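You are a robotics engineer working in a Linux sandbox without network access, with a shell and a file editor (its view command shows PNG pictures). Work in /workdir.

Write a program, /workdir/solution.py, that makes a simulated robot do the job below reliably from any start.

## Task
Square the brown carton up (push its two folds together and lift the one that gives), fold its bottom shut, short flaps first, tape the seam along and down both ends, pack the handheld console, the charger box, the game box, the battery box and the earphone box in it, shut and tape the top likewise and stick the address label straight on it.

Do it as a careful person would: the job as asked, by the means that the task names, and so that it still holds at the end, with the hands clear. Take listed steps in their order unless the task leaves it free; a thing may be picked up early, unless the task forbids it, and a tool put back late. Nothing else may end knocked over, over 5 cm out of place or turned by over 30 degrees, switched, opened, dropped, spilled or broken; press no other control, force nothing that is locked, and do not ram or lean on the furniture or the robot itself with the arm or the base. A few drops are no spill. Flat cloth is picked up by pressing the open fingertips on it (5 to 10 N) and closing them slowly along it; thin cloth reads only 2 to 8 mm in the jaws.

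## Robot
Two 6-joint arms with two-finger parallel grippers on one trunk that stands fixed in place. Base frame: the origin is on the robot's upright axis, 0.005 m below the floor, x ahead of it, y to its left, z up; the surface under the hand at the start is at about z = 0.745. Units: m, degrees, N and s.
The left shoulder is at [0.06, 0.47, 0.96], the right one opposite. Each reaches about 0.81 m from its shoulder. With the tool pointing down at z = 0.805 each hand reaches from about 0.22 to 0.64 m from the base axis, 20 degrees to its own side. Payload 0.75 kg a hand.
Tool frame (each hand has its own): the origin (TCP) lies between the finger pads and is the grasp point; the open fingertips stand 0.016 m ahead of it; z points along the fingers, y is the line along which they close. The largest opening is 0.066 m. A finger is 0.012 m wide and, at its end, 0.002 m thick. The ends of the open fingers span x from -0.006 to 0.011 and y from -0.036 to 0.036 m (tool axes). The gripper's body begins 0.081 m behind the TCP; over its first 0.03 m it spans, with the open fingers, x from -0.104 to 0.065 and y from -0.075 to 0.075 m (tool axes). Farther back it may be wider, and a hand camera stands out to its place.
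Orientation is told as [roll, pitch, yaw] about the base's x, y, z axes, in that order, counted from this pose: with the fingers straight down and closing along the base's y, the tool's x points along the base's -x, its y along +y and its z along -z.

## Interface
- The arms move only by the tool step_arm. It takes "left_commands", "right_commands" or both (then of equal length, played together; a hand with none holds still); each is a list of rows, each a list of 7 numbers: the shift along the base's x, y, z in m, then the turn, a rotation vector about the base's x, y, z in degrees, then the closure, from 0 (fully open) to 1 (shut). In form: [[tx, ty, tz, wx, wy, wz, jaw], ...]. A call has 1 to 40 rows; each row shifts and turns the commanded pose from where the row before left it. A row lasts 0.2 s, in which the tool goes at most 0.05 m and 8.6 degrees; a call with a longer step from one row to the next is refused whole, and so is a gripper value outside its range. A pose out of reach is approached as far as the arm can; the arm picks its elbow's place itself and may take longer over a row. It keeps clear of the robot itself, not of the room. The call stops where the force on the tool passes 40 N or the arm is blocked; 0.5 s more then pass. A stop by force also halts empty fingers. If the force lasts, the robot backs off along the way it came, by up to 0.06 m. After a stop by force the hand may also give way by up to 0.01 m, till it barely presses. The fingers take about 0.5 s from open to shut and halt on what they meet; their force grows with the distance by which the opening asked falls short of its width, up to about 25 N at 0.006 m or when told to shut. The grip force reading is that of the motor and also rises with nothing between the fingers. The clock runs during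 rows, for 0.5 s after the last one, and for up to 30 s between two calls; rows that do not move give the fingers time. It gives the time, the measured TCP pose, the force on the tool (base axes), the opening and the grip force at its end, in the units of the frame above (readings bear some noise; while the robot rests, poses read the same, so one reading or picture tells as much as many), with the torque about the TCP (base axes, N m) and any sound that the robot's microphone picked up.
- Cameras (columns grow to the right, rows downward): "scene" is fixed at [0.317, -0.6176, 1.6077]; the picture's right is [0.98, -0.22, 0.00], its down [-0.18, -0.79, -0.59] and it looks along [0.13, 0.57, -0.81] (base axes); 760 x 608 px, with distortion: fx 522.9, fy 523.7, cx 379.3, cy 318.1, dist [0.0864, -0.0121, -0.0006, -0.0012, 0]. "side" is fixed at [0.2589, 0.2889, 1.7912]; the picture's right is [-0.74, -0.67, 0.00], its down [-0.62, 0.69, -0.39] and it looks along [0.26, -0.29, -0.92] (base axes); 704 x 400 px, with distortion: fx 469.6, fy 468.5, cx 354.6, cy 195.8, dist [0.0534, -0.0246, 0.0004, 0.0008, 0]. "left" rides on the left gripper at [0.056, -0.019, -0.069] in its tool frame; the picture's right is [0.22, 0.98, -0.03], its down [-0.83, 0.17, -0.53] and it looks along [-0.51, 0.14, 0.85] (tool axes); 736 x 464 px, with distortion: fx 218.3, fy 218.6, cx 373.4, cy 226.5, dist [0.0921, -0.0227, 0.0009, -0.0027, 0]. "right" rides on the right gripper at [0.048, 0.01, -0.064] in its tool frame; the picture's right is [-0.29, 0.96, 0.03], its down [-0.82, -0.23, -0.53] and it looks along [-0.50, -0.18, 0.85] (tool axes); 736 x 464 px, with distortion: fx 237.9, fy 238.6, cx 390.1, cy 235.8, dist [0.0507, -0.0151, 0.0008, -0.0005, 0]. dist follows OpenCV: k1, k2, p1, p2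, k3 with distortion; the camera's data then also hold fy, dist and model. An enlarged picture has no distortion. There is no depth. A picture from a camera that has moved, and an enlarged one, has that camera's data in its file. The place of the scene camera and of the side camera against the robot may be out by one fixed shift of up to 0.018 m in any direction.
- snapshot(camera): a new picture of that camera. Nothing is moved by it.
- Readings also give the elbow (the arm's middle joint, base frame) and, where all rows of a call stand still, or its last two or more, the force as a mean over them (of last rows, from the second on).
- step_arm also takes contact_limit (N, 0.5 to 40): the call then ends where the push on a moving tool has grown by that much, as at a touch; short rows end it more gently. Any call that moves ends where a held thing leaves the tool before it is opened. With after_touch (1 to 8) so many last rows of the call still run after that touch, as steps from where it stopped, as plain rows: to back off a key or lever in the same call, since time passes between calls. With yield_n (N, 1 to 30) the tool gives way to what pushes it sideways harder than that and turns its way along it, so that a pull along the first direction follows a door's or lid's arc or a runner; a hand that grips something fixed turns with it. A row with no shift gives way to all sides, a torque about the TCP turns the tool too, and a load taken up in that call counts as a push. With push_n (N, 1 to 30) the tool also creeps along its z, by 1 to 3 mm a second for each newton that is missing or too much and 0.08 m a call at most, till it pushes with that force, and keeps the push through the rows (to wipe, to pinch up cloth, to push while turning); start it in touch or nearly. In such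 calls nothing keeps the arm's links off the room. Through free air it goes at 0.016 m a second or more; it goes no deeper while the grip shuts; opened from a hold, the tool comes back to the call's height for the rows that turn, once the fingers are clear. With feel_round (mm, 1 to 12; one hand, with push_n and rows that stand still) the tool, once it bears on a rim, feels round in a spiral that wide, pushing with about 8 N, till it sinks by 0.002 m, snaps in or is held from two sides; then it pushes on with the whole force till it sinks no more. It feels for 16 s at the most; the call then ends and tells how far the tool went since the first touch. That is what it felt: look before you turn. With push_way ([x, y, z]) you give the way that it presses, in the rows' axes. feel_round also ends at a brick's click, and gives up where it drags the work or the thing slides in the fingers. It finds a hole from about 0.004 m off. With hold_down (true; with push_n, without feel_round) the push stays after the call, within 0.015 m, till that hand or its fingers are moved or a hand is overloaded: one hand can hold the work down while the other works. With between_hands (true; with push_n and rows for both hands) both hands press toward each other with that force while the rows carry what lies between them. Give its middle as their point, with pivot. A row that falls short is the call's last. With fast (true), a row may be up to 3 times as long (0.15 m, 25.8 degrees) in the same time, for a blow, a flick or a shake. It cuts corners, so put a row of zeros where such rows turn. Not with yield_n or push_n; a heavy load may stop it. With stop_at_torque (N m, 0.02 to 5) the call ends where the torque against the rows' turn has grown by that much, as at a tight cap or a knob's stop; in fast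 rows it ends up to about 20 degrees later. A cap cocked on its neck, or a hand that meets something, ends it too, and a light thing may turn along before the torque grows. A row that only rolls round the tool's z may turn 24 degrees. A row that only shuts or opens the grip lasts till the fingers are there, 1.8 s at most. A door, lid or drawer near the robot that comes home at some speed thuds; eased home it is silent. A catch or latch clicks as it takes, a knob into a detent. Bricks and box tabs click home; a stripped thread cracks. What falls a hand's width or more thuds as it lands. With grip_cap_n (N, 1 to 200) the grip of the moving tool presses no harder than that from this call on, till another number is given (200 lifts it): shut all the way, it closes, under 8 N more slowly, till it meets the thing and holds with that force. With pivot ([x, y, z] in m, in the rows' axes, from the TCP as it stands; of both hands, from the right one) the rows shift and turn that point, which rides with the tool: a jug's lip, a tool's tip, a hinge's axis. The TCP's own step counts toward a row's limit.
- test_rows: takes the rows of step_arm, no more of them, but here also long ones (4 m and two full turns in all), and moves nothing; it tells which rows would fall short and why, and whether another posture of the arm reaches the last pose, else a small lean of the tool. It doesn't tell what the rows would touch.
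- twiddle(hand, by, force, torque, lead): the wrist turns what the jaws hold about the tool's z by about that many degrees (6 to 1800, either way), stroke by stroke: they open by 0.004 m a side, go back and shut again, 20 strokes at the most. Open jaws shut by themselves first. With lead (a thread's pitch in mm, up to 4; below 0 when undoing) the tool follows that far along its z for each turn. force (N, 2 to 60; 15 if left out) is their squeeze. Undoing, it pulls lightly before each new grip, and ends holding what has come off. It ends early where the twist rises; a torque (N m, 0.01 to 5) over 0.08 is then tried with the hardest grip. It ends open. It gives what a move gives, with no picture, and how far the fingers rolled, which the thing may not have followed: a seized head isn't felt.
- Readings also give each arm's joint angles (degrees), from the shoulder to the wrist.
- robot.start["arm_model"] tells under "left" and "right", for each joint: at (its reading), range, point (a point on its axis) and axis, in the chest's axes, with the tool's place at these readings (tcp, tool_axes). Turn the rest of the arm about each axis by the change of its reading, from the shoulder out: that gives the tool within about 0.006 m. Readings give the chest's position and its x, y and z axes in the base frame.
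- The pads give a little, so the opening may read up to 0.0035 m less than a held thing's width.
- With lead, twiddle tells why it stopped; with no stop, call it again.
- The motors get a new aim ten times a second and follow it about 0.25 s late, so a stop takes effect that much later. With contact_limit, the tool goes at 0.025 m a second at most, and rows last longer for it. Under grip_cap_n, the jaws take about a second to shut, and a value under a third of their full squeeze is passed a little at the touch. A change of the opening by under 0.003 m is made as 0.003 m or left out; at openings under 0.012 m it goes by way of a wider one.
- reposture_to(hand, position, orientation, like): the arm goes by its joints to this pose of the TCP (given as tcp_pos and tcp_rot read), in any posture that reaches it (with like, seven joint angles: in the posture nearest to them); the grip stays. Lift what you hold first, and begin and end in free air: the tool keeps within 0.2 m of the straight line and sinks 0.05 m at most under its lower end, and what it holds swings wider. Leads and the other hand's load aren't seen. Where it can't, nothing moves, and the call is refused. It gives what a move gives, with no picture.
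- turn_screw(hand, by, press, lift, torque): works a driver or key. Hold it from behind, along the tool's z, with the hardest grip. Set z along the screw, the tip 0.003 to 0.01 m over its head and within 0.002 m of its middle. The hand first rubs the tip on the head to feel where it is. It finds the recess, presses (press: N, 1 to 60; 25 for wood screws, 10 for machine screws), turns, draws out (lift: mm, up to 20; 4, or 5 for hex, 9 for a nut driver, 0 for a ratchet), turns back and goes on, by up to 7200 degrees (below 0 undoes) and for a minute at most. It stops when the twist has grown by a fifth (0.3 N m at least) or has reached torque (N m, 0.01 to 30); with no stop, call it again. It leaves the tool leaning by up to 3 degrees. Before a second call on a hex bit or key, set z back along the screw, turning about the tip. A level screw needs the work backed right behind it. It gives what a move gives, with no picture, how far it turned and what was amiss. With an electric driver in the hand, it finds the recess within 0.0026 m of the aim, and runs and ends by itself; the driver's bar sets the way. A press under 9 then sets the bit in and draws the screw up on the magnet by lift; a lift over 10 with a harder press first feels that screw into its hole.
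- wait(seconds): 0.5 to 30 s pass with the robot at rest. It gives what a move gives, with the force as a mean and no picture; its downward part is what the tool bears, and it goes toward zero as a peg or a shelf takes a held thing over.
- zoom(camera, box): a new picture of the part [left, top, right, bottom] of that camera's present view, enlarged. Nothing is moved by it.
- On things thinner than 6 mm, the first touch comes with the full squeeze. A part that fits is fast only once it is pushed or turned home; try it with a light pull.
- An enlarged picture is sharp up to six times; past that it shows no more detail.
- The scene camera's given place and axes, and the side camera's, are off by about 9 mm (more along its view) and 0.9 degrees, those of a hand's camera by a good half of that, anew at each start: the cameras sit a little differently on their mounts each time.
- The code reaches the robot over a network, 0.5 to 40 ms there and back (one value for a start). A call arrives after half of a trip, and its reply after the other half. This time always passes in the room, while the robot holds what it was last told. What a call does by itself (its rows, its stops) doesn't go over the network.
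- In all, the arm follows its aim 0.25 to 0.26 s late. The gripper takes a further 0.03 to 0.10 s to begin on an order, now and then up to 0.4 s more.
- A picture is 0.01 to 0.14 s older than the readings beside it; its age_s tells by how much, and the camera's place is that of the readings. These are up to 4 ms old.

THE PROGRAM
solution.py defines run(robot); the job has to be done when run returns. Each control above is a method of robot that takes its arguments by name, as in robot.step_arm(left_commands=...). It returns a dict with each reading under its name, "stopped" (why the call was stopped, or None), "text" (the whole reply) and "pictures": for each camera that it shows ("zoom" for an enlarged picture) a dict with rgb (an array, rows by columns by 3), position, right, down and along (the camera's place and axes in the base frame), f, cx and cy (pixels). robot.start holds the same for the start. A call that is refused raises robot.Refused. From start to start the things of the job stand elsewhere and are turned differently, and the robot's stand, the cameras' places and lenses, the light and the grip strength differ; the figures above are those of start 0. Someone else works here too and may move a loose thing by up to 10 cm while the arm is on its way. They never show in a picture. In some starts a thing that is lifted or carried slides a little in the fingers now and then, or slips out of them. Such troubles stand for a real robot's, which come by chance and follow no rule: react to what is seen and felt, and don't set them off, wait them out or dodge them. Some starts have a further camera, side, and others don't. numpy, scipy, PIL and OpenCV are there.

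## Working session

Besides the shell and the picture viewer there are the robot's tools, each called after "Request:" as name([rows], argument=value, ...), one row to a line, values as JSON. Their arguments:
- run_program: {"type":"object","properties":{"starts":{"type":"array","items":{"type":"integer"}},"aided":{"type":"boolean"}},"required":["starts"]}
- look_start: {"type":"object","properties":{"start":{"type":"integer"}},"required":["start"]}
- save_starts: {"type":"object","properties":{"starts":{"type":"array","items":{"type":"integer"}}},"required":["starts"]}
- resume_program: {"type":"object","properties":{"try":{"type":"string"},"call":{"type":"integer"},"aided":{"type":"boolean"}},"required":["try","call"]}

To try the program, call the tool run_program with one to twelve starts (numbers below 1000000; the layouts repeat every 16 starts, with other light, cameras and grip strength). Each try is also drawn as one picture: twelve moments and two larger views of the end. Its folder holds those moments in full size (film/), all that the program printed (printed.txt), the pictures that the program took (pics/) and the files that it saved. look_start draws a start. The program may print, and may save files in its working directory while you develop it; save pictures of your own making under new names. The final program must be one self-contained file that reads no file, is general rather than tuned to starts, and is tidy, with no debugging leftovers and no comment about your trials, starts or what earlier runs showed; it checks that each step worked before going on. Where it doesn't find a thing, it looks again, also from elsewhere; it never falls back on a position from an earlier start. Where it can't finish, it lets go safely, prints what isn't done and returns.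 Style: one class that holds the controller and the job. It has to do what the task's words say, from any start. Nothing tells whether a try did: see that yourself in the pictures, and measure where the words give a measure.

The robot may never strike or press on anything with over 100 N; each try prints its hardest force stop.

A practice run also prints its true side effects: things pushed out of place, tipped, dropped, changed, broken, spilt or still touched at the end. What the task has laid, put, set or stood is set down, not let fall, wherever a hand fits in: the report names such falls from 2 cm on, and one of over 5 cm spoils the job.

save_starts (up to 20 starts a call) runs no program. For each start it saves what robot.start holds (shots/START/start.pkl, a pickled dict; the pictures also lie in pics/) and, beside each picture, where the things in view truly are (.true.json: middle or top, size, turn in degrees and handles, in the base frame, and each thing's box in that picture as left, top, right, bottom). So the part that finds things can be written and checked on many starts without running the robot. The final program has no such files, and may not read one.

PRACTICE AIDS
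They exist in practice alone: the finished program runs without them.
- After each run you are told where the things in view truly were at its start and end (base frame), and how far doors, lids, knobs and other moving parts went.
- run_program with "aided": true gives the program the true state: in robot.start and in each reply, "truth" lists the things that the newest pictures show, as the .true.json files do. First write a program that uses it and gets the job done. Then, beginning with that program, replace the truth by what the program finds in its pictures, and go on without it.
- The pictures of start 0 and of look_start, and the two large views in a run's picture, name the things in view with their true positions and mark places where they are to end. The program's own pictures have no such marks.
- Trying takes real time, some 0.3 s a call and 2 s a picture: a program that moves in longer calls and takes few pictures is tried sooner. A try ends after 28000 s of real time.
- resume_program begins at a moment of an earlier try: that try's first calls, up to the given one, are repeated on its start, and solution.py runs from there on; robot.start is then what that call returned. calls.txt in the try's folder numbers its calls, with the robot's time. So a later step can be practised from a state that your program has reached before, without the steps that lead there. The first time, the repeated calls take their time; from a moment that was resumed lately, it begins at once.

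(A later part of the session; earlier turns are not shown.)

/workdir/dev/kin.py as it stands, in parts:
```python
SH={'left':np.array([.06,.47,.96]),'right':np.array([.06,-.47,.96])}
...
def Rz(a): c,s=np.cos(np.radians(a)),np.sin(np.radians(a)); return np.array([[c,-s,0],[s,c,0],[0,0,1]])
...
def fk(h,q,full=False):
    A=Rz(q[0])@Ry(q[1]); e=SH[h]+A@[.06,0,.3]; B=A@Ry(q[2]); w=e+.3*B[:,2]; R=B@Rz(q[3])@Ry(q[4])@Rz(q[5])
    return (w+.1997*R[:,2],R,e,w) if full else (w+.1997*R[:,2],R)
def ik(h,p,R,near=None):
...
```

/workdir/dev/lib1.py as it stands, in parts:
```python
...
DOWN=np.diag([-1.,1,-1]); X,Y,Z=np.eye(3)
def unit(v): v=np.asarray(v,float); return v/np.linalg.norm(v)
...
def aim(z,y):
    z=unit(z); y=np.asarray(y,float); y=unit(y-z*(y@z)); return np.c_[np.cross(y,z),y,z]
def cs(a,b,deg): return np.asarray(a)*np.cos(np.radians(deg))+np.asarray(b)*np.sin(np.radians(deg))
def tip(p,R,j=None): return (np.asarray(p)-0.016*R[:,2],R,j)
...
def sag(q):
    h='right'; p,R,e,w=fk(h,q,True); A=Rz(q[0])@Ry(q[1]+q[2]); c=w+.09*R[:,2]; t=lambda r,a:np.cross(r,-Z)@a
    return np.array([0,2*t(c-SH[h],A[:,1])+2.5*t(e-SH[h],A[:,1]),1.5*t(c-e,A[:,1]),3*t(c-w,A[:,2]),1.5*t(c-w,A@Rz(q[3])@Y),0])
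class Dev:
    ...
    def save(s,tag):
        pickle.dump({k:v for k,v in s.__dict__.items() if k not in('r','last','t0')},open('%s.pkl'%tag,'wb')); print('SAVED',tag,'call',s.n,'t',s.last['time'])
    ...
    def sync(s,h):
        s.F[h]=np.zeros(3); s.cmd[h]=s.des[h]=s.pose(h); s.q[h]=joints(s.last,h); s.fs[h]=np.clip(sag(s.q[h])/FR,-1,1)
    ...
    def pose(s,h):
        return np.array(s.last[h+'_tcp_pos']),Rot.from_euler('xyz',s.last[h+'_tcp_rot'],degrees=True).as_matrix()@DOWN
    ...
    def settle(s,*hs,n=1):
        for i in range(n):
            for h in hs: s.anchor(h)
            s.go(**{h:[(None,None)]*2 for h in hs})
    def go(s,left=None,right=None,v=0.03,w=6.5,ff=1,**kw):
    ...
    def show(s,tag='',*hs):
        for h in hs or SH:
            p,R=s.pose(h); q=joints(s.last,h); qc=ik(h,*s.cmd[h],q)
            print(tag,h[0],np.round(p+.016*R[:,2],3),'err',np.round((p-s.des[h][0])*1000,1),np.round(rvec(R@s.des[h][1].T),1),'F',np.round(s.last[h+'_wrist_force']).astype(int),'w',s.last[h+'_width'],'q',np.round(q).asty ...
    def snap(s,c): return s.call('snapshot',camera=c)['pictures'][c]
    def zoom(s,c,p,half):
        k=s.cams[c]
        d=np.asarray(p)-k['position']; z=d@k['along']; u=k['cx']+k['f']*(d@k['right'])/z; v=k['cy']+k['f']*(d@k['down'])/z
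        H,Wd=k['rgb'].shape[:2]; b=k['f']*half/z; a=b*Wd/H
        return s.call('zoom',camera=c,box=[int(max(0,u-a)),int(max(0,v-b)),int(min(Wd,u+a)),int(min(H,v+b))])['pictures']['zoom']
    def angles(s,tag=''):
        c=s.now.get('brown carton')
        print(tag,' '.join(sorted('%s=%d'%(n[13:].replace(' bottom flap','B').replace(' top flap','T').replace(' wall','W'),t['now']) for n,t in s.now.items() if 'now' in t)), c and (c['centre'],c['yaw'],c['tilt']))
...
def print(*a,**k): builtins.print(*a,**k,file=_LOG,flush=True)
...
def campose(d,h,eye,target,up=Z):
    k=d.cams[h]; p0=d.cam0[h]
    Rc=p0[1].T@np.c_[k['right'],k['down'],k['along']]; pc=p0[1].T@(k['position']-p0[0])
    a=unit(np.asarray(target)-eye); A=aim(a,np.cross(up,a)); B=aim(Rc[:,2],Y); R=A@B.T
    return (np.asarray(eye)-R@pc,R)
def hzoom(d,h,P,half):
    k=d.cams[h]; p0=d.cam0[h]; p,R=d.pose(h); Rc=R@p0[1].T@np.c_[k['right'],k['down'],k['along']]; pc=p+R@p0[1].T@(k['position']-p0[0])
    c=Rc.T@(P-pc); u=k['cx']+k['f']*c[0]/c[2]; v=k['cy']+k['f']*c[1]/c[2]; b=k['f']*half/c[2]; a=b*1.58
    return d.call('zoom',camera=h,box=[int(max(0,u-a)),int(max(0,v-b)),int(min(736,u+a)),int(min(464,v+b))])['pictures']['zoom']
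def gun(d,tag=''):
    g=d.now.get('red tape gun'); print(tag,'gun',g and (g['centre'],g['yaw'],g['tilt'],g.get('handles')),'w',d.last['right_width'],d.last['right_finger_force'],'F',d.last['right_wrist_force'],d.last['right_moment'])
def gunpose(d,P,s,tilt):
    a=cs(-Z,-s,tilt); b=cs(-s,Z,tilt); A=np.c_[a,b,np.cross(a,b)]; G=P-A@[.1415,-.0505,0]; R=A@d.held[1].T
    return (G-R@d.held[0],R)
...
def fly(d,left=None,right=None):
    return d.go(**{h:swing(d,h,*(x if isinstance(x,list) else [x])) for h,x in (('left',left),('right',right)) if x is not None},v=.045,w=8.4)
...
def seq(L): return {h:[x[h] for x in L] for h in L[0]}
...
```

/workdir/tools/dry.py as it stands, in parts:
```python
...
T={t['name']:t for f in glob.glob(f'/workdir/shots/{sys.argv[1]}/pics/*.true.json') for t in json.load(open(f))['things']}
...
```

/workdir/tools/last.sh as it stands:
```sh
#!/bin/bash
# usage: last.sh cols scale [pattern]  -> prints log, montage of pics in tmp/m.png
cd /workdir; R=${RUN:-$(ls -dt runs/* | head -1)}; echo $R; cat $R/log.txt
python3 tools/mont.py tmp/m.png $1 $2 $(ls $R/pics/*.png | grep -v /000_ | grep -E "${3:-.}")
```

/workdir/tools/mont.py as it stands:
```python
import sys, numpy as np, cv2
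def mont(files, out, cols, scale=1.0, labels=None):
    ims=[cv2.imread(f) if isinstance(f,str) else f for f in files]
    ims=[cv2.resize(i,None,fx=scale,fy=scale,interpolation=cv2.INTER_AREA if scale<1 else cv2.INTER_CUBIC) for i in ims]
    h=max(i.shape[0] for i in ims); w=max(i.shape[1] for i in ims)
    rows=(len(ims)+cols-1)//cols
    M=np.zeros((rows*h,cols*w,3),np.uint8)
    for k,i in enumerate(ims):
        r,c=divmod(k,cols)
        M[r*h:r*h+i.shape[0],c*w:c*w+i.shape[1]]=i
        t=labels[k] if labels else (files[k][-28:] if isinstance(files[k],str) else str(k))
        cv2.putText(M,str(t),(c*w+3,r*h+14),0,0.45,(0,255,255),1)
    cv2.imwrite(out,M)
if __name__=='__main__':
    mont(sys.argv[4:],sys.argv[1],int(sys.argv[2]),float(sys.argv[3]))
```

View /workdir/tmp/m.png

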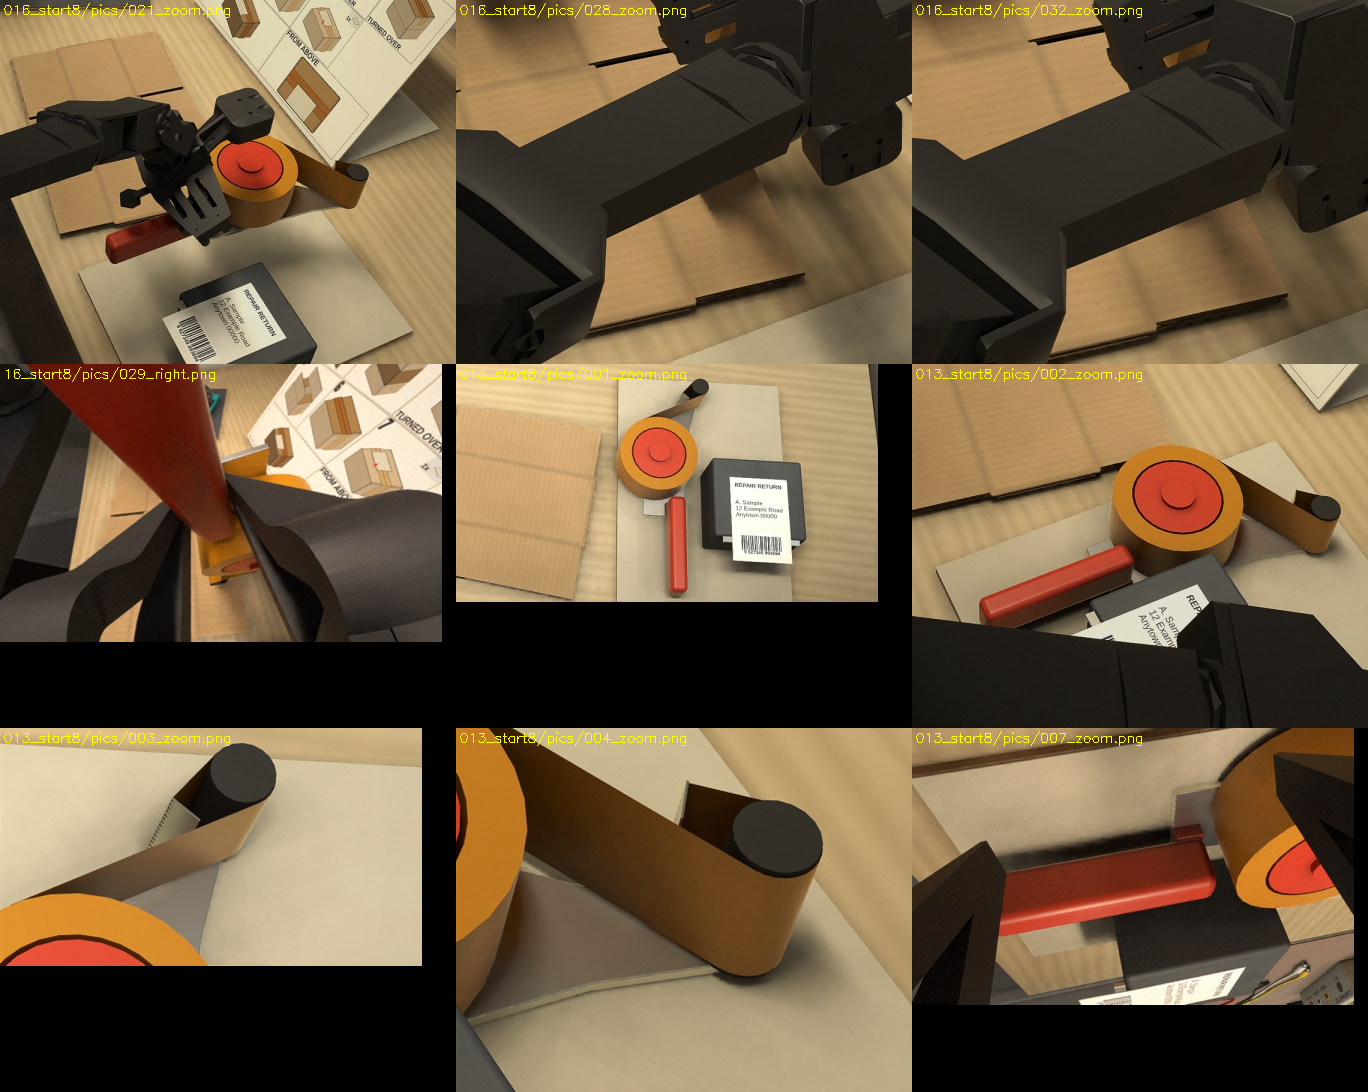

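```bash
cd /workdir && cat >> dev/lib1.py <<'E'
def box(d,part='bottom'):
    A,B=[np.array(d.T['brown carton %s %s flap'%(n,part)]['pivot']) for n in('back','front')]; l=unit(A-B); l*=np.sign(l[1]); return (A+B)/2,np.cross(l,Z),l
def walls(M,l,half,F=0,tau=60):
    return {h:tip(M+g*half*l,aim(cs(-Z,-g*l,tau),np.cross(Z,-g*l)),0)+(-g*F*l,) for h,g in(('left',1),('right',-1))}
E
cat > dev/e20.py <<'E'
def run(robot):
    d=Dev(robot,'029_start9/b'); M,e,l=box(d); W=M-.03*Z
    d.go(**seq([walls(W+.06*Z,l,.1),walls(W,l,.095)])); d.go(**walls(W,l,.0785,6),v=.01)
    M=np.r_[.41,-.01,M[2]]; e=Rz(-30)@X; l=np.cross(Z,e); W=M-.03*Z
    d.go(**walls(W,l,.0785,6),w=4); d.go(**seq([walls(W,l,.1),walls(W+.1*Z,l,.11)])); d.angles(); print(box(d))
    R=aim(cs(-Z,e,40),l); Q=M-.05*e
    G=np.array([.45,-.258,.777]); a=Rz(-1)@X; b=np.cross(Z,a); RG=aim(cs(-Z,a,33),b); P=G-.034*a-.017*b-.008*Z
    fly(d,left=tip(Q+.08*Z,R),right=[tip(P+.2*Z,DOWN,.5),tip(P-.06*RG[:,2],RG)]); d.settle('left','right')
    d.go(left=[tip(Q+.03*Z,R),tip(Q+.002*Z,R)+(-14*Z,)],right=tip(P,RG),v=.012); d.angles(); d.show(); d.snap('side'); gun(d)
    d.go(right=[(None,None,1)]*4); gun(d); p,R=d.pose('right'); d.held=(R.T@(G-p),R.T@np.c_[a,b,Z])
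    d.go(right=[(p+.02*Z,None,None,5*Z),(p+.2*Z,None)],v=.02); d.snap('side'); gun(d); d.show('','right'); d.save('a')
    fly(d,right=[gunpose(d,M+.17*e+.03*Z,-e,-30),gunpose(d,M+.145*e-.045*Z,-e,-40)]); d.settle('right'); d.show(); d.zoom('side',M+.1*e,.2); d.zoom('scene',M+.1*e,.2); gun(d); d.snap('left'); d.snap('right'); d.save('b')
E
cat dev/lib1.py dev/e20.py > solution.py; python3 tools/dry.py 9 029_start9/b 2>&1 | tail -1; grep ' q ' tmp/log.txt
```

```text
RuntimeError: unreachable right [ 0.6583 -0.1646  1.0837]
 l [0.363 0.021 0.877] err [ -3.    5.  -41.7] [4.4 2.6 0.4] F [0 0 0] w 0.066 q [-64  25  96  38  36 -61] dq [ 0.  -1.4 -0.4  0.1 -0.   0. ]
 r [ 0.421 -0.27   0.773] err [4.7 4.  4.4] [ 0.6 -0.7 -0. ] F [0 1 1] w 0.033 q [ 40  22 129 -85  21 121] dq [ 0.  -1.1 -0.3 -0.   0.   0. ]
 r [ 0.425 -0.267  0.998] err [ 4.1  2.7 24.6] [ 1.9 -2.8  0.2] F [0 1 1] w 0.0 q [ 40  -7 114 -30  47  57] dq [ 0.  -0.8 -0.5 -0.1 -0.   0. ]
```

```bash
cd /workdir && cat > tmp/r.py <<'E'
exec(open('/workdir/tools/base.py').read())
def cs(a,b,deg): return np.asarray(a)*np.cos(np.radians(deg))+np.asarray(b)*np.sin(np.radians(deg))
def gp(P,s,tilt,gt):
    a=cs(-Z,-s,tilt); b=cs(-s,Z,tilt); c=np.cross(a,b); R=aim(cs(-c,a,gt),b); return P-.1755*a+.0335*b-.008*c-.016*R[:,2],R
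for gt in (25,38):
  for yaw in (-30,-45,-55):
   for top in (.92,.845):
    M=np.array([.41,-.02,top]); e=Rz(yaw)@X; o=[]
    for u,h,t in ((.125,-.055,-60),(.125,-.055,-40),(.125,.01,-30),(.1,.012,0),(0,.012,10),(-.11,.012,30),(-.125,-.055,50),(-.125,-.055,75)):
        q=ik('right',*gp(M+u*e+h*Z,-e,t,gt)); o.append('%4d%5d%4d%5d'%tuple(q[2:]) if q is not None else ' '*18)
    print(gt,yaw,'%.2f'%top,'|'.join(o))
E
python3 tmp/r.py
```

```text
25 -30 0.92   39   81  70  142|  57   76  60  126|  57   67  58  131|  82   53  33  117|  94   17  15  149|  93  -70  32 -132|  94  -94  48 -117|  86 -102  64 -127
25 -30 0.84   36   83  69  136|  60   81  58  115|  66   74  54  117|  91   74  27   94| 104   78   4   88| 101  -91  30 -107|  97 -103  50 -103|  85 -106  66 -119
25 -45 0.92   85   97  59  117|  91   91  46  109|  88   75  40  122|  94   30  17  146|  93  -45  21 -140|  72  -67  50 -132|  63  -80  62 -133|  42  -87  72 -152
25 -45 0.84   83  102  60  107|  94  101  47   95|  95   90  39  103| 104   81   8   94| 103  -82  15 -101|  81  -77  46 -116|  67  -85  60 -122|  39  -89  72 -146
25 -55 0.92  105  110  55  103| 108  105  39   97| 103   82  29  118| 100  -20  14 -157|  90  -58  33 -122|  52  -64  63 -136|  21  -72  74 -152|                  
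25 -55 0.84  104  116  59   93| 111  118  43   80| 110  106  30   91| 110  -94   4  -82|  99  -79  28  -98|  64  -71  58 -122|  32  -76  71 -139|                  
38 -30 0.92                   |  28   60  76  147|  27   51  77  151|  67   29  48  141|  81    0  36  166|  79  -49  48 -152|  81  -74  58 -136|  71  -88  74 -140
38 -30 0.84                   |  38   63  70  136|  47   56  67  136|  80   37  36  130|  93    0  22  166|  90  -60  41 -137|  85  -81  56 -123|  70  -90  74 -133
38 -45 0.92   70   80  68  133|  78   69  55  130|  73   54  54  142|  81   11  37  165|  79  -24  41 -160|  52  -51  67 -149|  37  -66  77 -151|                  
38 -45 0.84   69   83  67  124|  82   76  52  117|  83   63  47  128|  93   17  24  158|  91  -34  29 -148|  66  -57  59 -136|  46  -69  72 -140|                  
38 -55 0.92   94   89  60  121|  98   77  45  123|  91   55  42  144|  87   -6  35 -171|  76  -35  49 -145|                  |                  |                  
38 -55 0.84   94   94  60  110| 102   88  44  107| 100   69  36  126|  99  -10  22 -166|  88  -45  38 -132|  41  -55  72 -140|                  |                  
```

```bash
cd /workdir && sed -i 's/Rz(-30)@X/Rz(-38)@X/; s/aim(cs(-Z,a,33),b)/aim(cs(-Z,a,35),-b)/; s/tip(P+.2\*Z,DOWN,.5)/tip(P+.2*Z,RG,.5)/; s/np.r_\[.41,-.01/np.r_[.41,-.015/; s/M+.17\*e+.03\*Z,-e,-30/M+.155*e+.02*Z,-e,-20/' dev/e20.py; cat dev/lib1.py dev/e20.py > solution.py; python3 tools/dry.py 9 029_start9/b 2>&1 | tail -1; grep ' q ' tmp/log.txt
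```

```text
RuntimeError: unreachable right [ 0.3531 -0.0878  0.895 ] [  52.8021   14.0355  129.6206 -178.2691   23.6633  178.8156]
```

```bash
cd /workdir && sed -i 's/def walls(M,l,half,F=0,tau=60)/def walls(M,l,half,F=0,tau=28)/' dev/lib1.py; sed -i 's/d.go(\*\*seq(\[walls(W+.06\*Z,l,.1),walls(W,l,.095)\]))/fly(d,**walls(W+.06*Z,l,.11)); d.go(**walls(W,l,.095))/' dev/e20.py; cat dev/lib1.py dev/e20.py > solution.py; python3 tools/dry.py 9 029_start9/b 2>&1 | tail -1; grep ' q ' tmp/log.txt
```

```text
RuntimeError: unreachable left [0.4808 0.0756 0.9761] None
```

```bash
cd /workdir && python3 - <<'E'
s=open('dev/e20.py').read()
s=s.replace("d.go(**seq([walls(W,l,.1),walls(W+.1*Z,l,.11)]))","d.go(**walls(W,l,.095)); d.go(left=tip(W+.095*l+.1*Z-.03*e,aim(-Z+.3*e-.1*l,e)),right=walls(W+.1*Z,l,.1)['right'])")
open('dev/e20.py','w').write(s)
E
cat dev/lib1.py dev/e20.py > solution.py; python3 tools/dry.py 9 029_start9/b 2>&1 | tail -1; grep ' q ' tmp/log.txt
```

```text
dry ok, 28 s
 l [0.367 0.022 0.876] err [ -3.1   5.5 -42.4] [4.5 2.8 0.4] F [0 0 0] w 0.066 q [-61  23  99  31  29 -47] dq [ 0.  -1.4 -0.5  0.1 -0.1  0. ]
 r [ 0.421 -0.27   0.773] err [4.7 4.1 4.4] [ 0.6 -0.7 -0. ] F [0 1 1] w 0.033 q [ 40  22 130 -93  22 -51] dq [ 0.  -1.1 -0.3 -0.   0.  -0. ]
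 r [ 0.425 -0.267  0.998] err [ 4.3  2.7 24.6] [ 1.9 -2.8  0.2] F [0 1 1] w 0.0 q [  40   -7  116  -33   45 -120] dq [ 0.  -0.8 -0.5 -0.1 -0.   0. ]
 l [0.367 0.022 0.876] err [ -3.1   5.5 -42.4] [4.5 2.8 0.4] F [0 0 0] w 0.066 q [-61  23  99  31  29 -47] dq [ 0.  -1.4 -0.5  0.1 -0.1  0. ]
 r [ 0.636 -0.187  0.972] err [-0.1  0.4 -6.7] [-0.5  0.9 -0.3] F [0 1 1] w 0.0 q [ 10  43  61  66  63 -44] dq [ 0.  -1.8 -0.5  0.2  0.   0. ]
```

Request:
resume_program(try="029_start9", call=123, aided=true)

```text
start 9: the program ran to its end; ended at 253 s after 19 calls; force stops 1, the hardest at 40 N; side effects: pk carton back bottom is still touched; pk carton front bottom is still touched; picture: runs/030_start9/film.png
truly, at the start (base frame, m): brown carton middle [0.445, 0.083, 0.742], turned -89.0 degrees; handheld console middle [0.365, 0.463, 0.758], turned -125.0 degrees; brown carton inside top [0.4, 0.082, 0.819], turned -89.0 degrees; charger box middle [0.446, 0.345, 0.766], turned 147.0 degrees; game box middle [0.476, 0.452, 0.758], turned -5.0 degrees; battery box middle [0.55, 0.344, 0.759], turned -125.0 degrees; earphone box middle [0.582, 0.459, 0.762], turned -120.0 degrees; address label middle [0.39, -0.376, 0.823], turned -91.0 degrees; brown carton back bottom flap middle [0.359, -0.069, 0.751], turned to 0.0 degrees (shut 90.0, open 0.0); brown carton right bottom flap middle [0.363, -0.104, 0.744], turned to -0.0 degrees (shut 90.0, open 0.0); brown carton back wall middle [0.448, -0.067, 0.751], turned to 178.0 degrees (shut 90.0, open 0.0); brown carton front bottom flap middle [0.356, 0.081, 0.742], turned to 0.0 degrees (shut 90.0, open 0.0); brown carton right wall middle [0.448, -0.102, 0.744], turned to 2.0 degrees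 (shut 90.0, open 0.0); brown carton left bottom flap middle [0.359, 0.116, 0.748], turned to 0.0 degrees (shut 90.0, open 0.0); brown carton left wall middle [0.444, 0.118, 0.748], turned to 2.0 degrees (shut 90.0, open 0.0); brown carton back top flap middle [0.536, -0.065, 0.751], turned to 0.0 degrees (shut 90.0, open 0.0)
truly, at the end (base frame, m): brown carton middle [0.395, -0.098, 0.867], turned -37.0 degrees; handheld console middle [0.365, 0.463, 0.758], turned -125.0 degrees; brown carton inside top [0.441, -0.036, 0.911], turned -37.0 degrees; charger box middle [0.446, 0.345, 0.766], turned 147.0 degrees; game box middle [0.476, 0.452, 0.758], turned -5.0 degrees; battery box middle [0.55, 0.344, 0.759], turned -125.0 degrees; earphone box middle [0.582, 0.459, 0.762], turned -120.0 degrees; address label middle [0.39, -0.376, 0.823], turned -91.0 degrees; brown carton left bottom flap middle [0.382, 0.008, 0.914], turned to 88.4 degrees (shut 90.0, open 0.0); brown carton left wall middle [0.351, 0.031, 0.867], turned to 89.9 degrees (shut 90.0, open 0.0); brown carton back bottom flap middle [0.467, -0.001, 0.936], turned to 60.3 degrees (shut 90.0, open 0.0); brown carton front bottom flap middle [0.417, -0.069, 0.93], turned to 69.9 degrees (shut 90.0, open 0.0); brown carton back wall middle [0.487, 0.025, 0.867], turned to 90.1 degrees (shut 90.0, open 0.0); brown carton right wall middle [0.531, -0.103, 0.867], turned to 89.9 degrees (shut 90.0, open 0.0); brown carton left top flap middle [0.351, 0.031, 0.782], turned to 0.0 degrees (shut 90.0, open 0.0); brown carton right bottom flap middle [0.5, -0.08, 0.914], turned to 88.4 degrees (shut 90.0, open 0.0)
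truly, parts that move: brown carton back bottom flap turns from 90 (shut) to 0 (open) degrees: 0 at the start, -2.1 to 85.4 on the way, 60.3 at the end; brown carton right bottom flap turns from 90 (shut) to 0 (open) degrees: -0 at the start, -0 to 141.5 on the way, 88.4 at the end; brown carton back wall turns from 90 (shut) to 0 (open) degrees: 178 at the start, 90 to 178 on the way, 90.1 at the end; brown carton front bottom flap turns from 90 (shut) to 0 (open) degrees: 0 at the start, -1.5 to 90.3 on the way, 69.9 at the end; brown carton right wall turns from 90 (shut) to 0 (open) degrees: 2 at the start, 2 to 90 on the way, 89.9 at the end; brown carton left bottom flap turns from 90 (shut) to 0 (open) degrees: 0 at the start, 0 to 142.3 on the way, 88.4 at the end; brown carton left wall turns from 90 (shut) to 0 (open) degrees: 2 at the start, 2 to 90 on the way, 89.9 at the end; brown carton back top flap turns from 90 (shut) to 0 (open) degrees: 0 at the start, 0 to 1 on the way, 0.4 at the end
```

```bash
cd /workdir && tools/last.sh 2 0.8 | cut -c1-200
```

```text
runs/030_start9
 backB=48 backW=90 frontB=51 frontT=0 leftB=87 leftW=89 rightB=87 rightW=89 ([0.396, -0.097, 0.867], -37.0, 90)
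(array([ 0.4415, -0.0355,  0.917 ]), array([ 0.8039, -0.5948,  0.    ]), array([0.5948, 0.8039, 0.    ]))
  !! ['stopped in row 7 (right hand): the force on the tool passed its limit at 40 N (the readings are from after the stop); the commanded pose is now the measured one']
 backB=60 backW=90 frontB=70 leftB=88 leftW=89 ([0.395, -0.098, 0.867], -37.0, 90)
 l [0.369 0.016 0.947] err [0. 0. 0.] [0. 0. 0.] F [-1  2 -2] w 0.066 q [-62  17  96  28  32 -43] dq [-0.  -1.2 -0.6  0.1 -0.   0.1]
 r [ 0.422 -0.268  0.792] err [0. 0. 0.] [0. 0. 0.] F [0 0 5] w 0.0333 q [ 41  19 131 -93  24 -52] dq [ 0.1 -1.  -0.4 -0.   0.1 -0.1]
 gun ([0.47, -0.252, 0.777], 0.0, 0, [[0.376, -0.269, 0.777]]) w 0.0333 0.9 F [-0.5, -0.4, 4.6] [-0.05, 0.07, 0.05]
 gun ([0.47, -0.247, 0.777], -3.0, 0, [[0.376, -0.26, 0.777]]) w 0.0 17.8 F [2.2, 2.6, -5.0] [-0.13, -0.1, -0.07]
 gun None w 0.0 17.7 F [1.1, -0.7, -4.7] [0.05, -0.11, 0.08]
 r [ 0.425 -0.262  1.008] err [ 3.1  5.3 14.6] [ 1.3 -1.5  0.6] F [ 1 -1 -5] w 0.0 q [  42   -8  116  -34   45 -119] dq [-0.   0.9 -0.2  0.1 -0.2  0.1]
SAVED a call 136 t 245.4
 l [0.369 0.016 0.948] err [-0.1  0.   0.3] [ 0.1 -0.  -0. ] F [-1  1 -2] w 0.066 q [-62  17  96  28  32 -43] dq [-0.  -1.2 -0.7  0.1  0.1  0.2]
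 r [ 0.626 -0.2    0.976] err [ 1.7  3.1 -0.6] [ 0.5 -0.   0.1] F [0 0 3] w 0.0 q [  9  41  63  65  65 -46] dq [ 0.6 -0.6 -2.7 -1.4  0.7  2.3]
 gun None w 0.0 18.1 F [0.5, 0.2, 2.6] [-0.04, 0.09, 0.21]
SAVED b call 142 t 252.4
```

View /workdir/tmp/m.png

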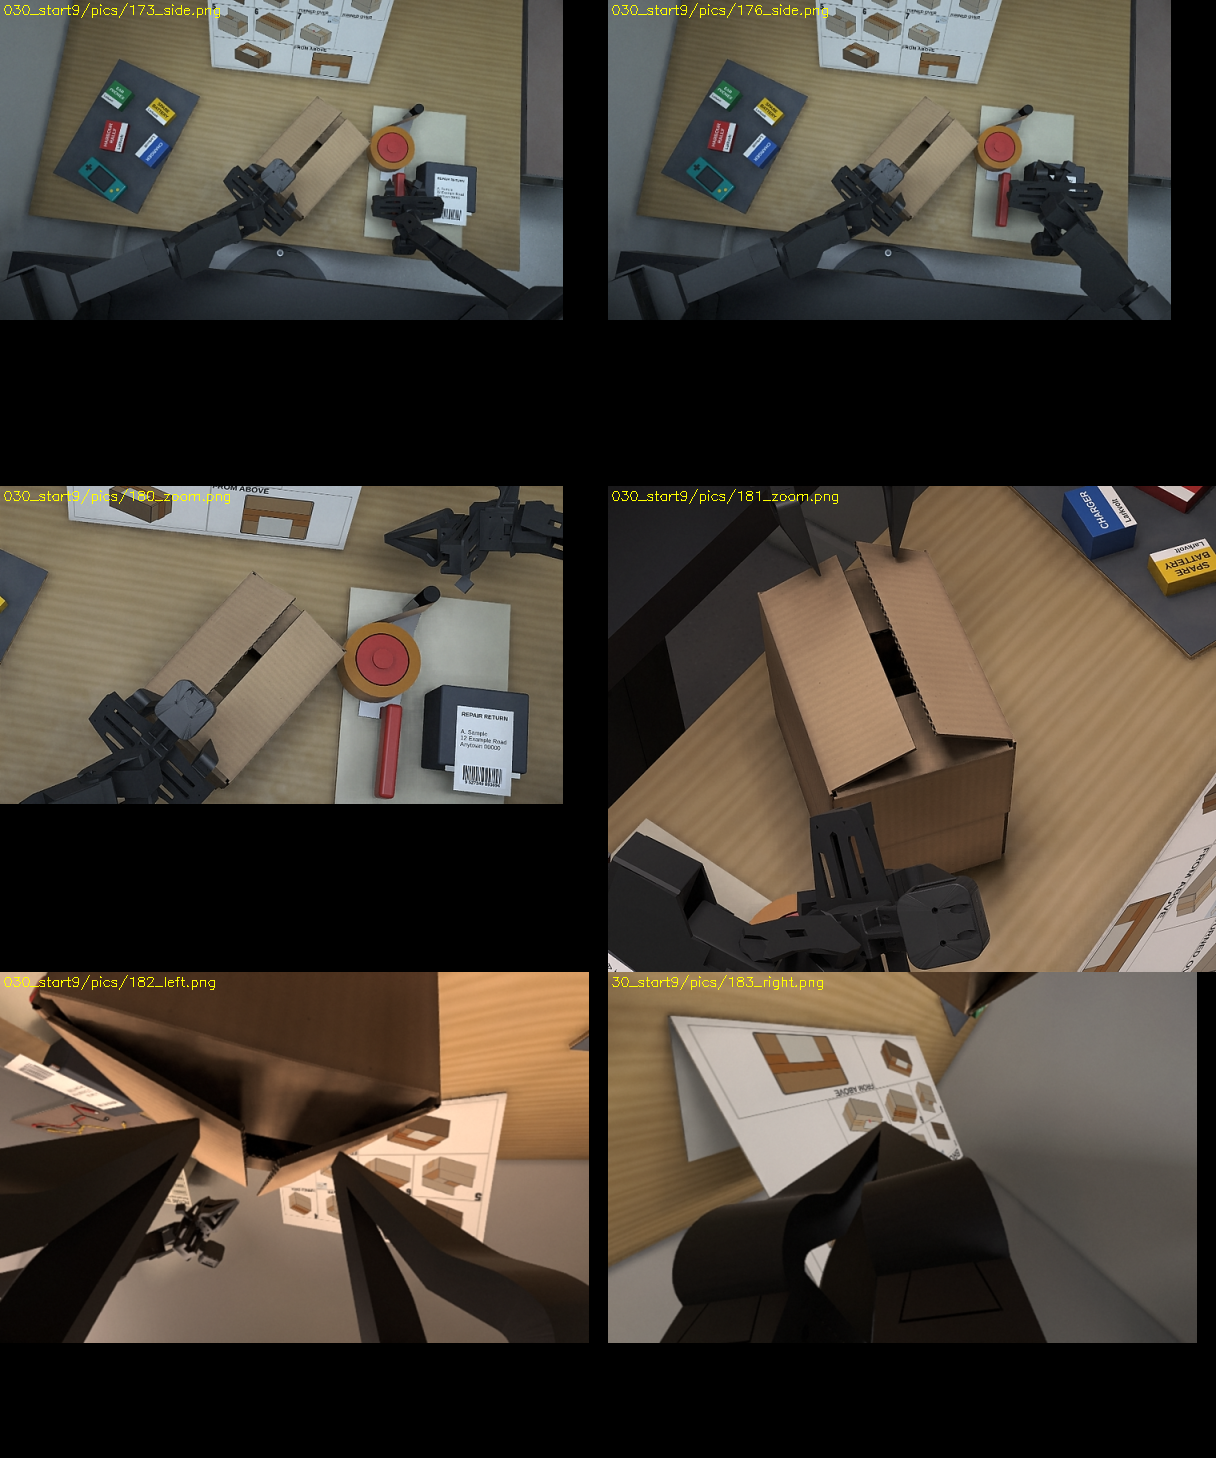

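```bash
cd /workdir && ls runs/030_start9/film; tail -22 runs/030_start9/calls.txt | cut -c1-100; python3 -c "
import cv2
im=cv2.imread('runs/030_start9/pics/173_side.png')[110:340,420:640]; cv2.imwrite('tmp/c.png',cv2.resize(im,None,fx=3,fy=3,interpolation=cv2.INTER_CUBIC)*1.5)"
```

```text
00_165s.png
01_175s.png
02_175s.png
03_186s.png
04_196s.png
05_208s.png
06_208s.png
07_221s.png
08_238s.png
09_251s.png
10_251s.png
11_253s.png
121 215.8 s zoom
122 221.3 s wait
123 223.4 s step_arm
124 225.8 s step_arm
125 226.9 s step_arm
126 227.9 s step_arm
127 230.2 s step_arm
128 231.1 s step_arm
129 232.6 s step_arm
130 238.5 s step_arm
131 239.4 s step_arm
132 241.3 s step_arm
133 241.3 s snapshot
134 242.7 s step_arm
135 245.4 s step_arm
136 245.4 s snapshot
137 251.5 s step_arm
138 252.4 s step_arm
139 252.4 s zoom
140 252.5 s zoom
141 252.5 s snapshot
142 252.6 s snapshot[ WARN:0@0.023] global loadsave.cpp:1063 imwrite_ Unsupported depth image for selected encoder is fallbacked to CV_8U.
```

View /workdir/runs/030_start9/film.png

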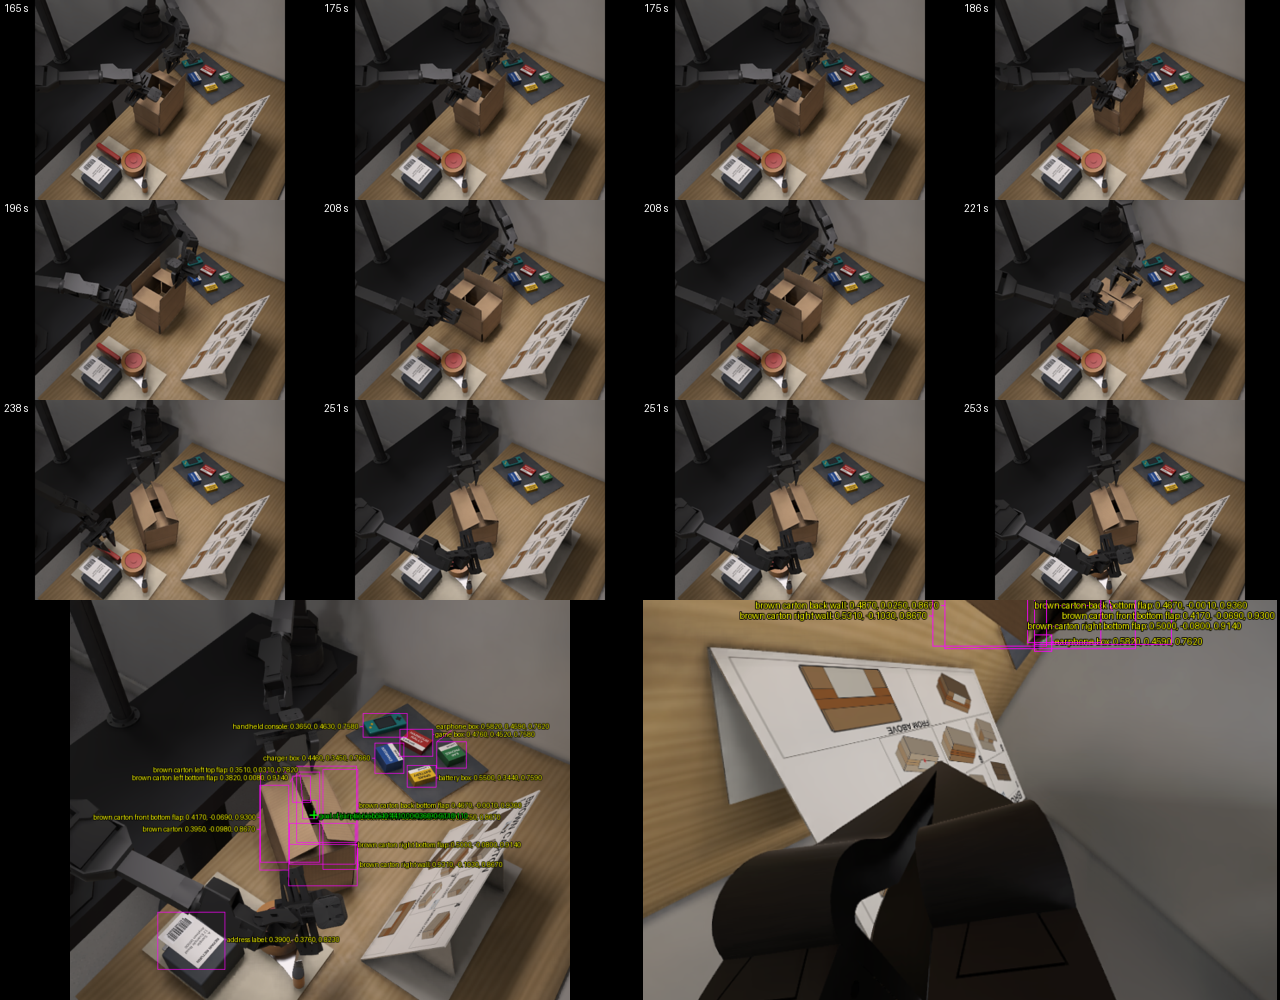

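```bash
cd /workdir && cat > dev/e21.py <<'E'
def run(robot):
    d=Dev(robot,'029_start9/b')
    for h in SH: d.sync(h); d.bias[h]=np.zeros(6); d.cmd[h]=fk(h,d.q[h]-sag(d.q[h]))
    d.n=131; d.jaw['right']=.5
    G=np.array([.45,-.258,.777]); a=Rz(-1)@X; b=np.cross(Z,a); RG=aim(cs(-Z,a,35),-b); P=G-.034*a-.017*b-.008*Z
    d.zoom('side',G,.15); gun(d)
    fly(d,left=[(d.des['left'][0]+[-.1,0,.03],d.des['left'][1]),campose(d,'left',np.array([.25,0,.88]),P-.1*a+.0*Z)])
    for k in (.06,.045,.03,.02,.01):
        ok=d.go(right=tip(P-k*RG[:,2],RG),v=.01); d.zoom('scene',P-.06*a+.03*Z,.11); gun(d,k); d.show('','right'); hzoom(d,'left',P-.08*a+.04*Z,.09)
        if not ok: break
E
cat dev/lib1.py dev/e21.py > solution.py; python3 - <<'E'
exec(open('/workdir/tools/base.py').read())
E
```

```text
(no output)
```

Request:
resume_program(try="030_start9", call=131, aided=true)

```text
start 9: the program ran to its end; ended at 248 s after 17 calls; force stops 0; side effects: pk gun is still touched; pk carton left is still touched; picture: runs/031_start9/film.png
truly, at the start (base frame, m): brown carton middle [0.445, 0.083, 0.742], turned -89.0 degrees; handheld console middle [0.365, 0.463, 0.758], turned -125.0 degrees; brown carton inside top [0.4, 0.082, 0.819], turned -89.0 degrees; charger box middle [0.446, 0.345, 0.766], turned 147.0 degrees; game box middle [0.476, 0.452, 0.758], turned -5.0 degrees; battery box middle [0.55, 0.344, 0.759], turned -125.0 degrees; earphone box middle [0.582, 0.459, 0.762], turned -120.0 degrees; address label middle [0.39, -0.376, 0.823], turned -91.0 degrees; brown carton back bottom flap middle [0.359, -0.069, 0.751], turned to 0.0 degrees (shut 90.0, open 0.0); brown carton right bottom flap middle [0.363, -0.104,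 0.744], turned to -0.0 degrees (shut 90.0, open 0.0); brown carton back wall middle [0.448, -0.067, 0.751], turned to 178.0 degrees (shut 90.0, open 0.0); brown carton front bottom flap middle [0.356, 0.081, 0.742], turned to 0.0 degrees (shut 90.0, open 0.0); brown carton right wall middle [0.448, -0.102, 0.744], turned to 2.0 degrees (shut 90.0, open 0.0); brown carton left bottom flap middle [0.359, 0.116, 0.748], turned to 0.0 degrees (shut 90.0, open 0.0); brown carton left wall middle [0.444, 0.118, 0.748], turned to 2.0 degrees (shut 90.0, open 0.0); brown carton back top flap middle [0.536, -0.065, 0.751], turned to 0.0 degrees (shut 90.0, open 0.0)
truly, at the end (base frame, m): brown carton middle [0.427, -0.116, 0.867], turned -30.0 degrees; handheld console middle [0.365, 0.463, 0.758], turned -125.0 degrees; brown carton inside top [0.466, -0.05, 0.911], turned -30.0 degrees; charger box middle [0.446, 0.345, 0.766], turned 147.0 degrees; game box middle [0.476, 0.452, 0.758], turned -5.0 degrees; battery box middle [0.55, 0.344, 0.759], turned -125.0 degrees; earphone box middle [0.582, 0.459, 0.762], turned -120.0 degrees; address label middle [0.39, -0.375, 0.823], turned -91.0 degrees; red tape gun middle [0.455, -0.256, 0.777], turned -1.0 degrees; cream job board middle [0.456, -0.318, 0.744], turned -91.0 degrees; label feeder middle [0.416, -0.376, 0.785], turned -91.0 degrees; brown carton left wall middle [0.369, 0.007, 0.867], turned to 90.1 degrees (shut 90.0, open 0.0); brown carton front top flap middle [0.427, -0.116, 0.778], turned to 0.6 degrees (shut 90.0, open 0.0); brown carton left top flap middle [0.369, 0.007, 0.782], turned to 0.0 degrees (shut 90.0, open 0.0); brown carton left bottom flap middle [0.402, -0.012, 0.915], turned to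 86.9 degrees (shut 90.0, open 0.0); brown carton front bottom flap middle [0.442, -0.09, 0.941], turned to 51.3 degrees (shut 90.0, open 0.0)
truly, parts that move: brown carton back bottom flap turns from 90 (shut) to 0 (open) degrees: 0 at the start, 0 to 48.9 on the way, 48.8 at the end; brown carton right bottom flap turns from 90 (shut) to 0 (open) degrees: -0 at the start, -0 to 87.1 on the way, 87.1 at the end; brown carton back wall turns from 90 (shut) to 0 (open) degrees: 178 at the start, 90.1 to 178 on the way, 90.1 at the end; brown carton front bottom flap turns from 90 (shut) to 0 (open) degrees: 0 at the start, 0 to 51.9 on the way, 51.3 at the end; brown carton right wall turns from 90 (shut) to 0 (open) degrees: 2 at the start, 2 to 89.9 on the way, 89.9 at the end; brown carton left bottom flap turns from 90 (shut) to 0 (open) degrees: 0 at the start, 0 to 87.1 on the way, 86.9 at the end; brown carton left wall turns from 90 (shut) to 0 (open) degrees: 2 at the start, 2 to 90.1 on the way, 90.1 at the end; brown carton back top flap turns from 90 (shut) to 0 (open) degrees: 0 at the start, 0 to 1 on the way, 1 at the end
```

```bash
cd /workdir && tools/last.sh 3 0.6 | cut -c1-200
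```

```text
runs/031_start9
 gun ([0.45, -0.258, 0.777], -1.0, 0, [[0.356, -0.274, 0.777]]) w 0.033 0.0 F [2.9, 2.8, -2.0] [-0.15, -0.07, -0.17]
0.06 gun ([0.45, -0.258, 0.777], -1.0, 0, [[0.356, -0.274, 0.777]]) w 0.033 0.1 F [3.7, 5.9, -4.6] [-0.15, -0.1, -0.11]
 r [ 0.38  -0.274  0.82 ] err [-0.9 -0.6  1.6] [ 0.7 -0.2  0.1] F [ 4  6 -5] w 0.033 q [ 45  10 136 -74  25 -67] dq [ 0.   0.4  0.1 -0.6 -0.3  0.6]
0.045 gun ([0.45, -0.258, 0.777], -1.0, 0, [[0.356, -0.274, 0.777]]) w 0.033 0.0 F [-4.6, -3.3, 2.8] [-0.13, -0.05, -0.13]
 r [ 0.388 -0.275  0.808] err [-2.1 -1.3  2.3] [ 0.7 -0.1  0. ] F [-5 -3  3] w 0.033 q [ 44  13 136 -79  24 -63] dq [-0.  -1.7  1.2 -0.8 -0.4  0.8]
0.03 gun ([0.45, -0.258, 0.777], -1.0, 0, [[0.356, -0.274, 0.777]]) w 0.033 0.0 F [-4.1, -2.7, 2.5] [-0.12, -0.11, -0.13]
 r [ 0.398 -0.275  0.796] err [-0.7 -0.9  2.3] [ 0.5 -0.1 -0.1] F [-4 -3  2] w 0.033 q [ 42  16 134 -84  23 -59] dq [-0.  -1.6  0.8 -0.2 -0.1  0.1]
0.02 gun ([0.451, -0.258, 0.777], -1.0, 0, [[0.357, -0.274, 0.777]]) w 0.0335 1.8 F [-11.4, -5.2, 13.5] [-0.24, 0.05, -0.2]
 r [ 0.404 -0.273  0.792] err [-0.4  1.2  6.9] [ 0.8 -0.6  0.1] F [-11  -5  14] w 0.0335 q [ 42  17 133 -87  23 -56] dq [ 0.2 -2.2  0.9 -0.1  0.1  0. ]
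0.01 gun ([0.455, -0.256, 0.777], -1.0, 0, [[0.361, -0.272, 0.777]]) w 0.034 2.5 F [-18.8, -8.1, 26.2] [-0.53, -0.06, -0.34]
 r [ 0.413 -0.269  0.792] err [ 2.4  4.9 15. ] [ 1.3 -1.6  0.3] F [-19  -8  26] w 0.034 q [ 42  18 132 -90  23 -54] dq [ 0.6 -3.2  0.6  0.1  0.5 -0.2]
```

```bash
cd /workdir && python3 tools/mont.py tmp/m.png 2 0.9 $(ls runs/031_start9/pics/*zoom.png | tail -11 | sed -n '1p;6p;8p;10p')
```

```text
(no output)
```

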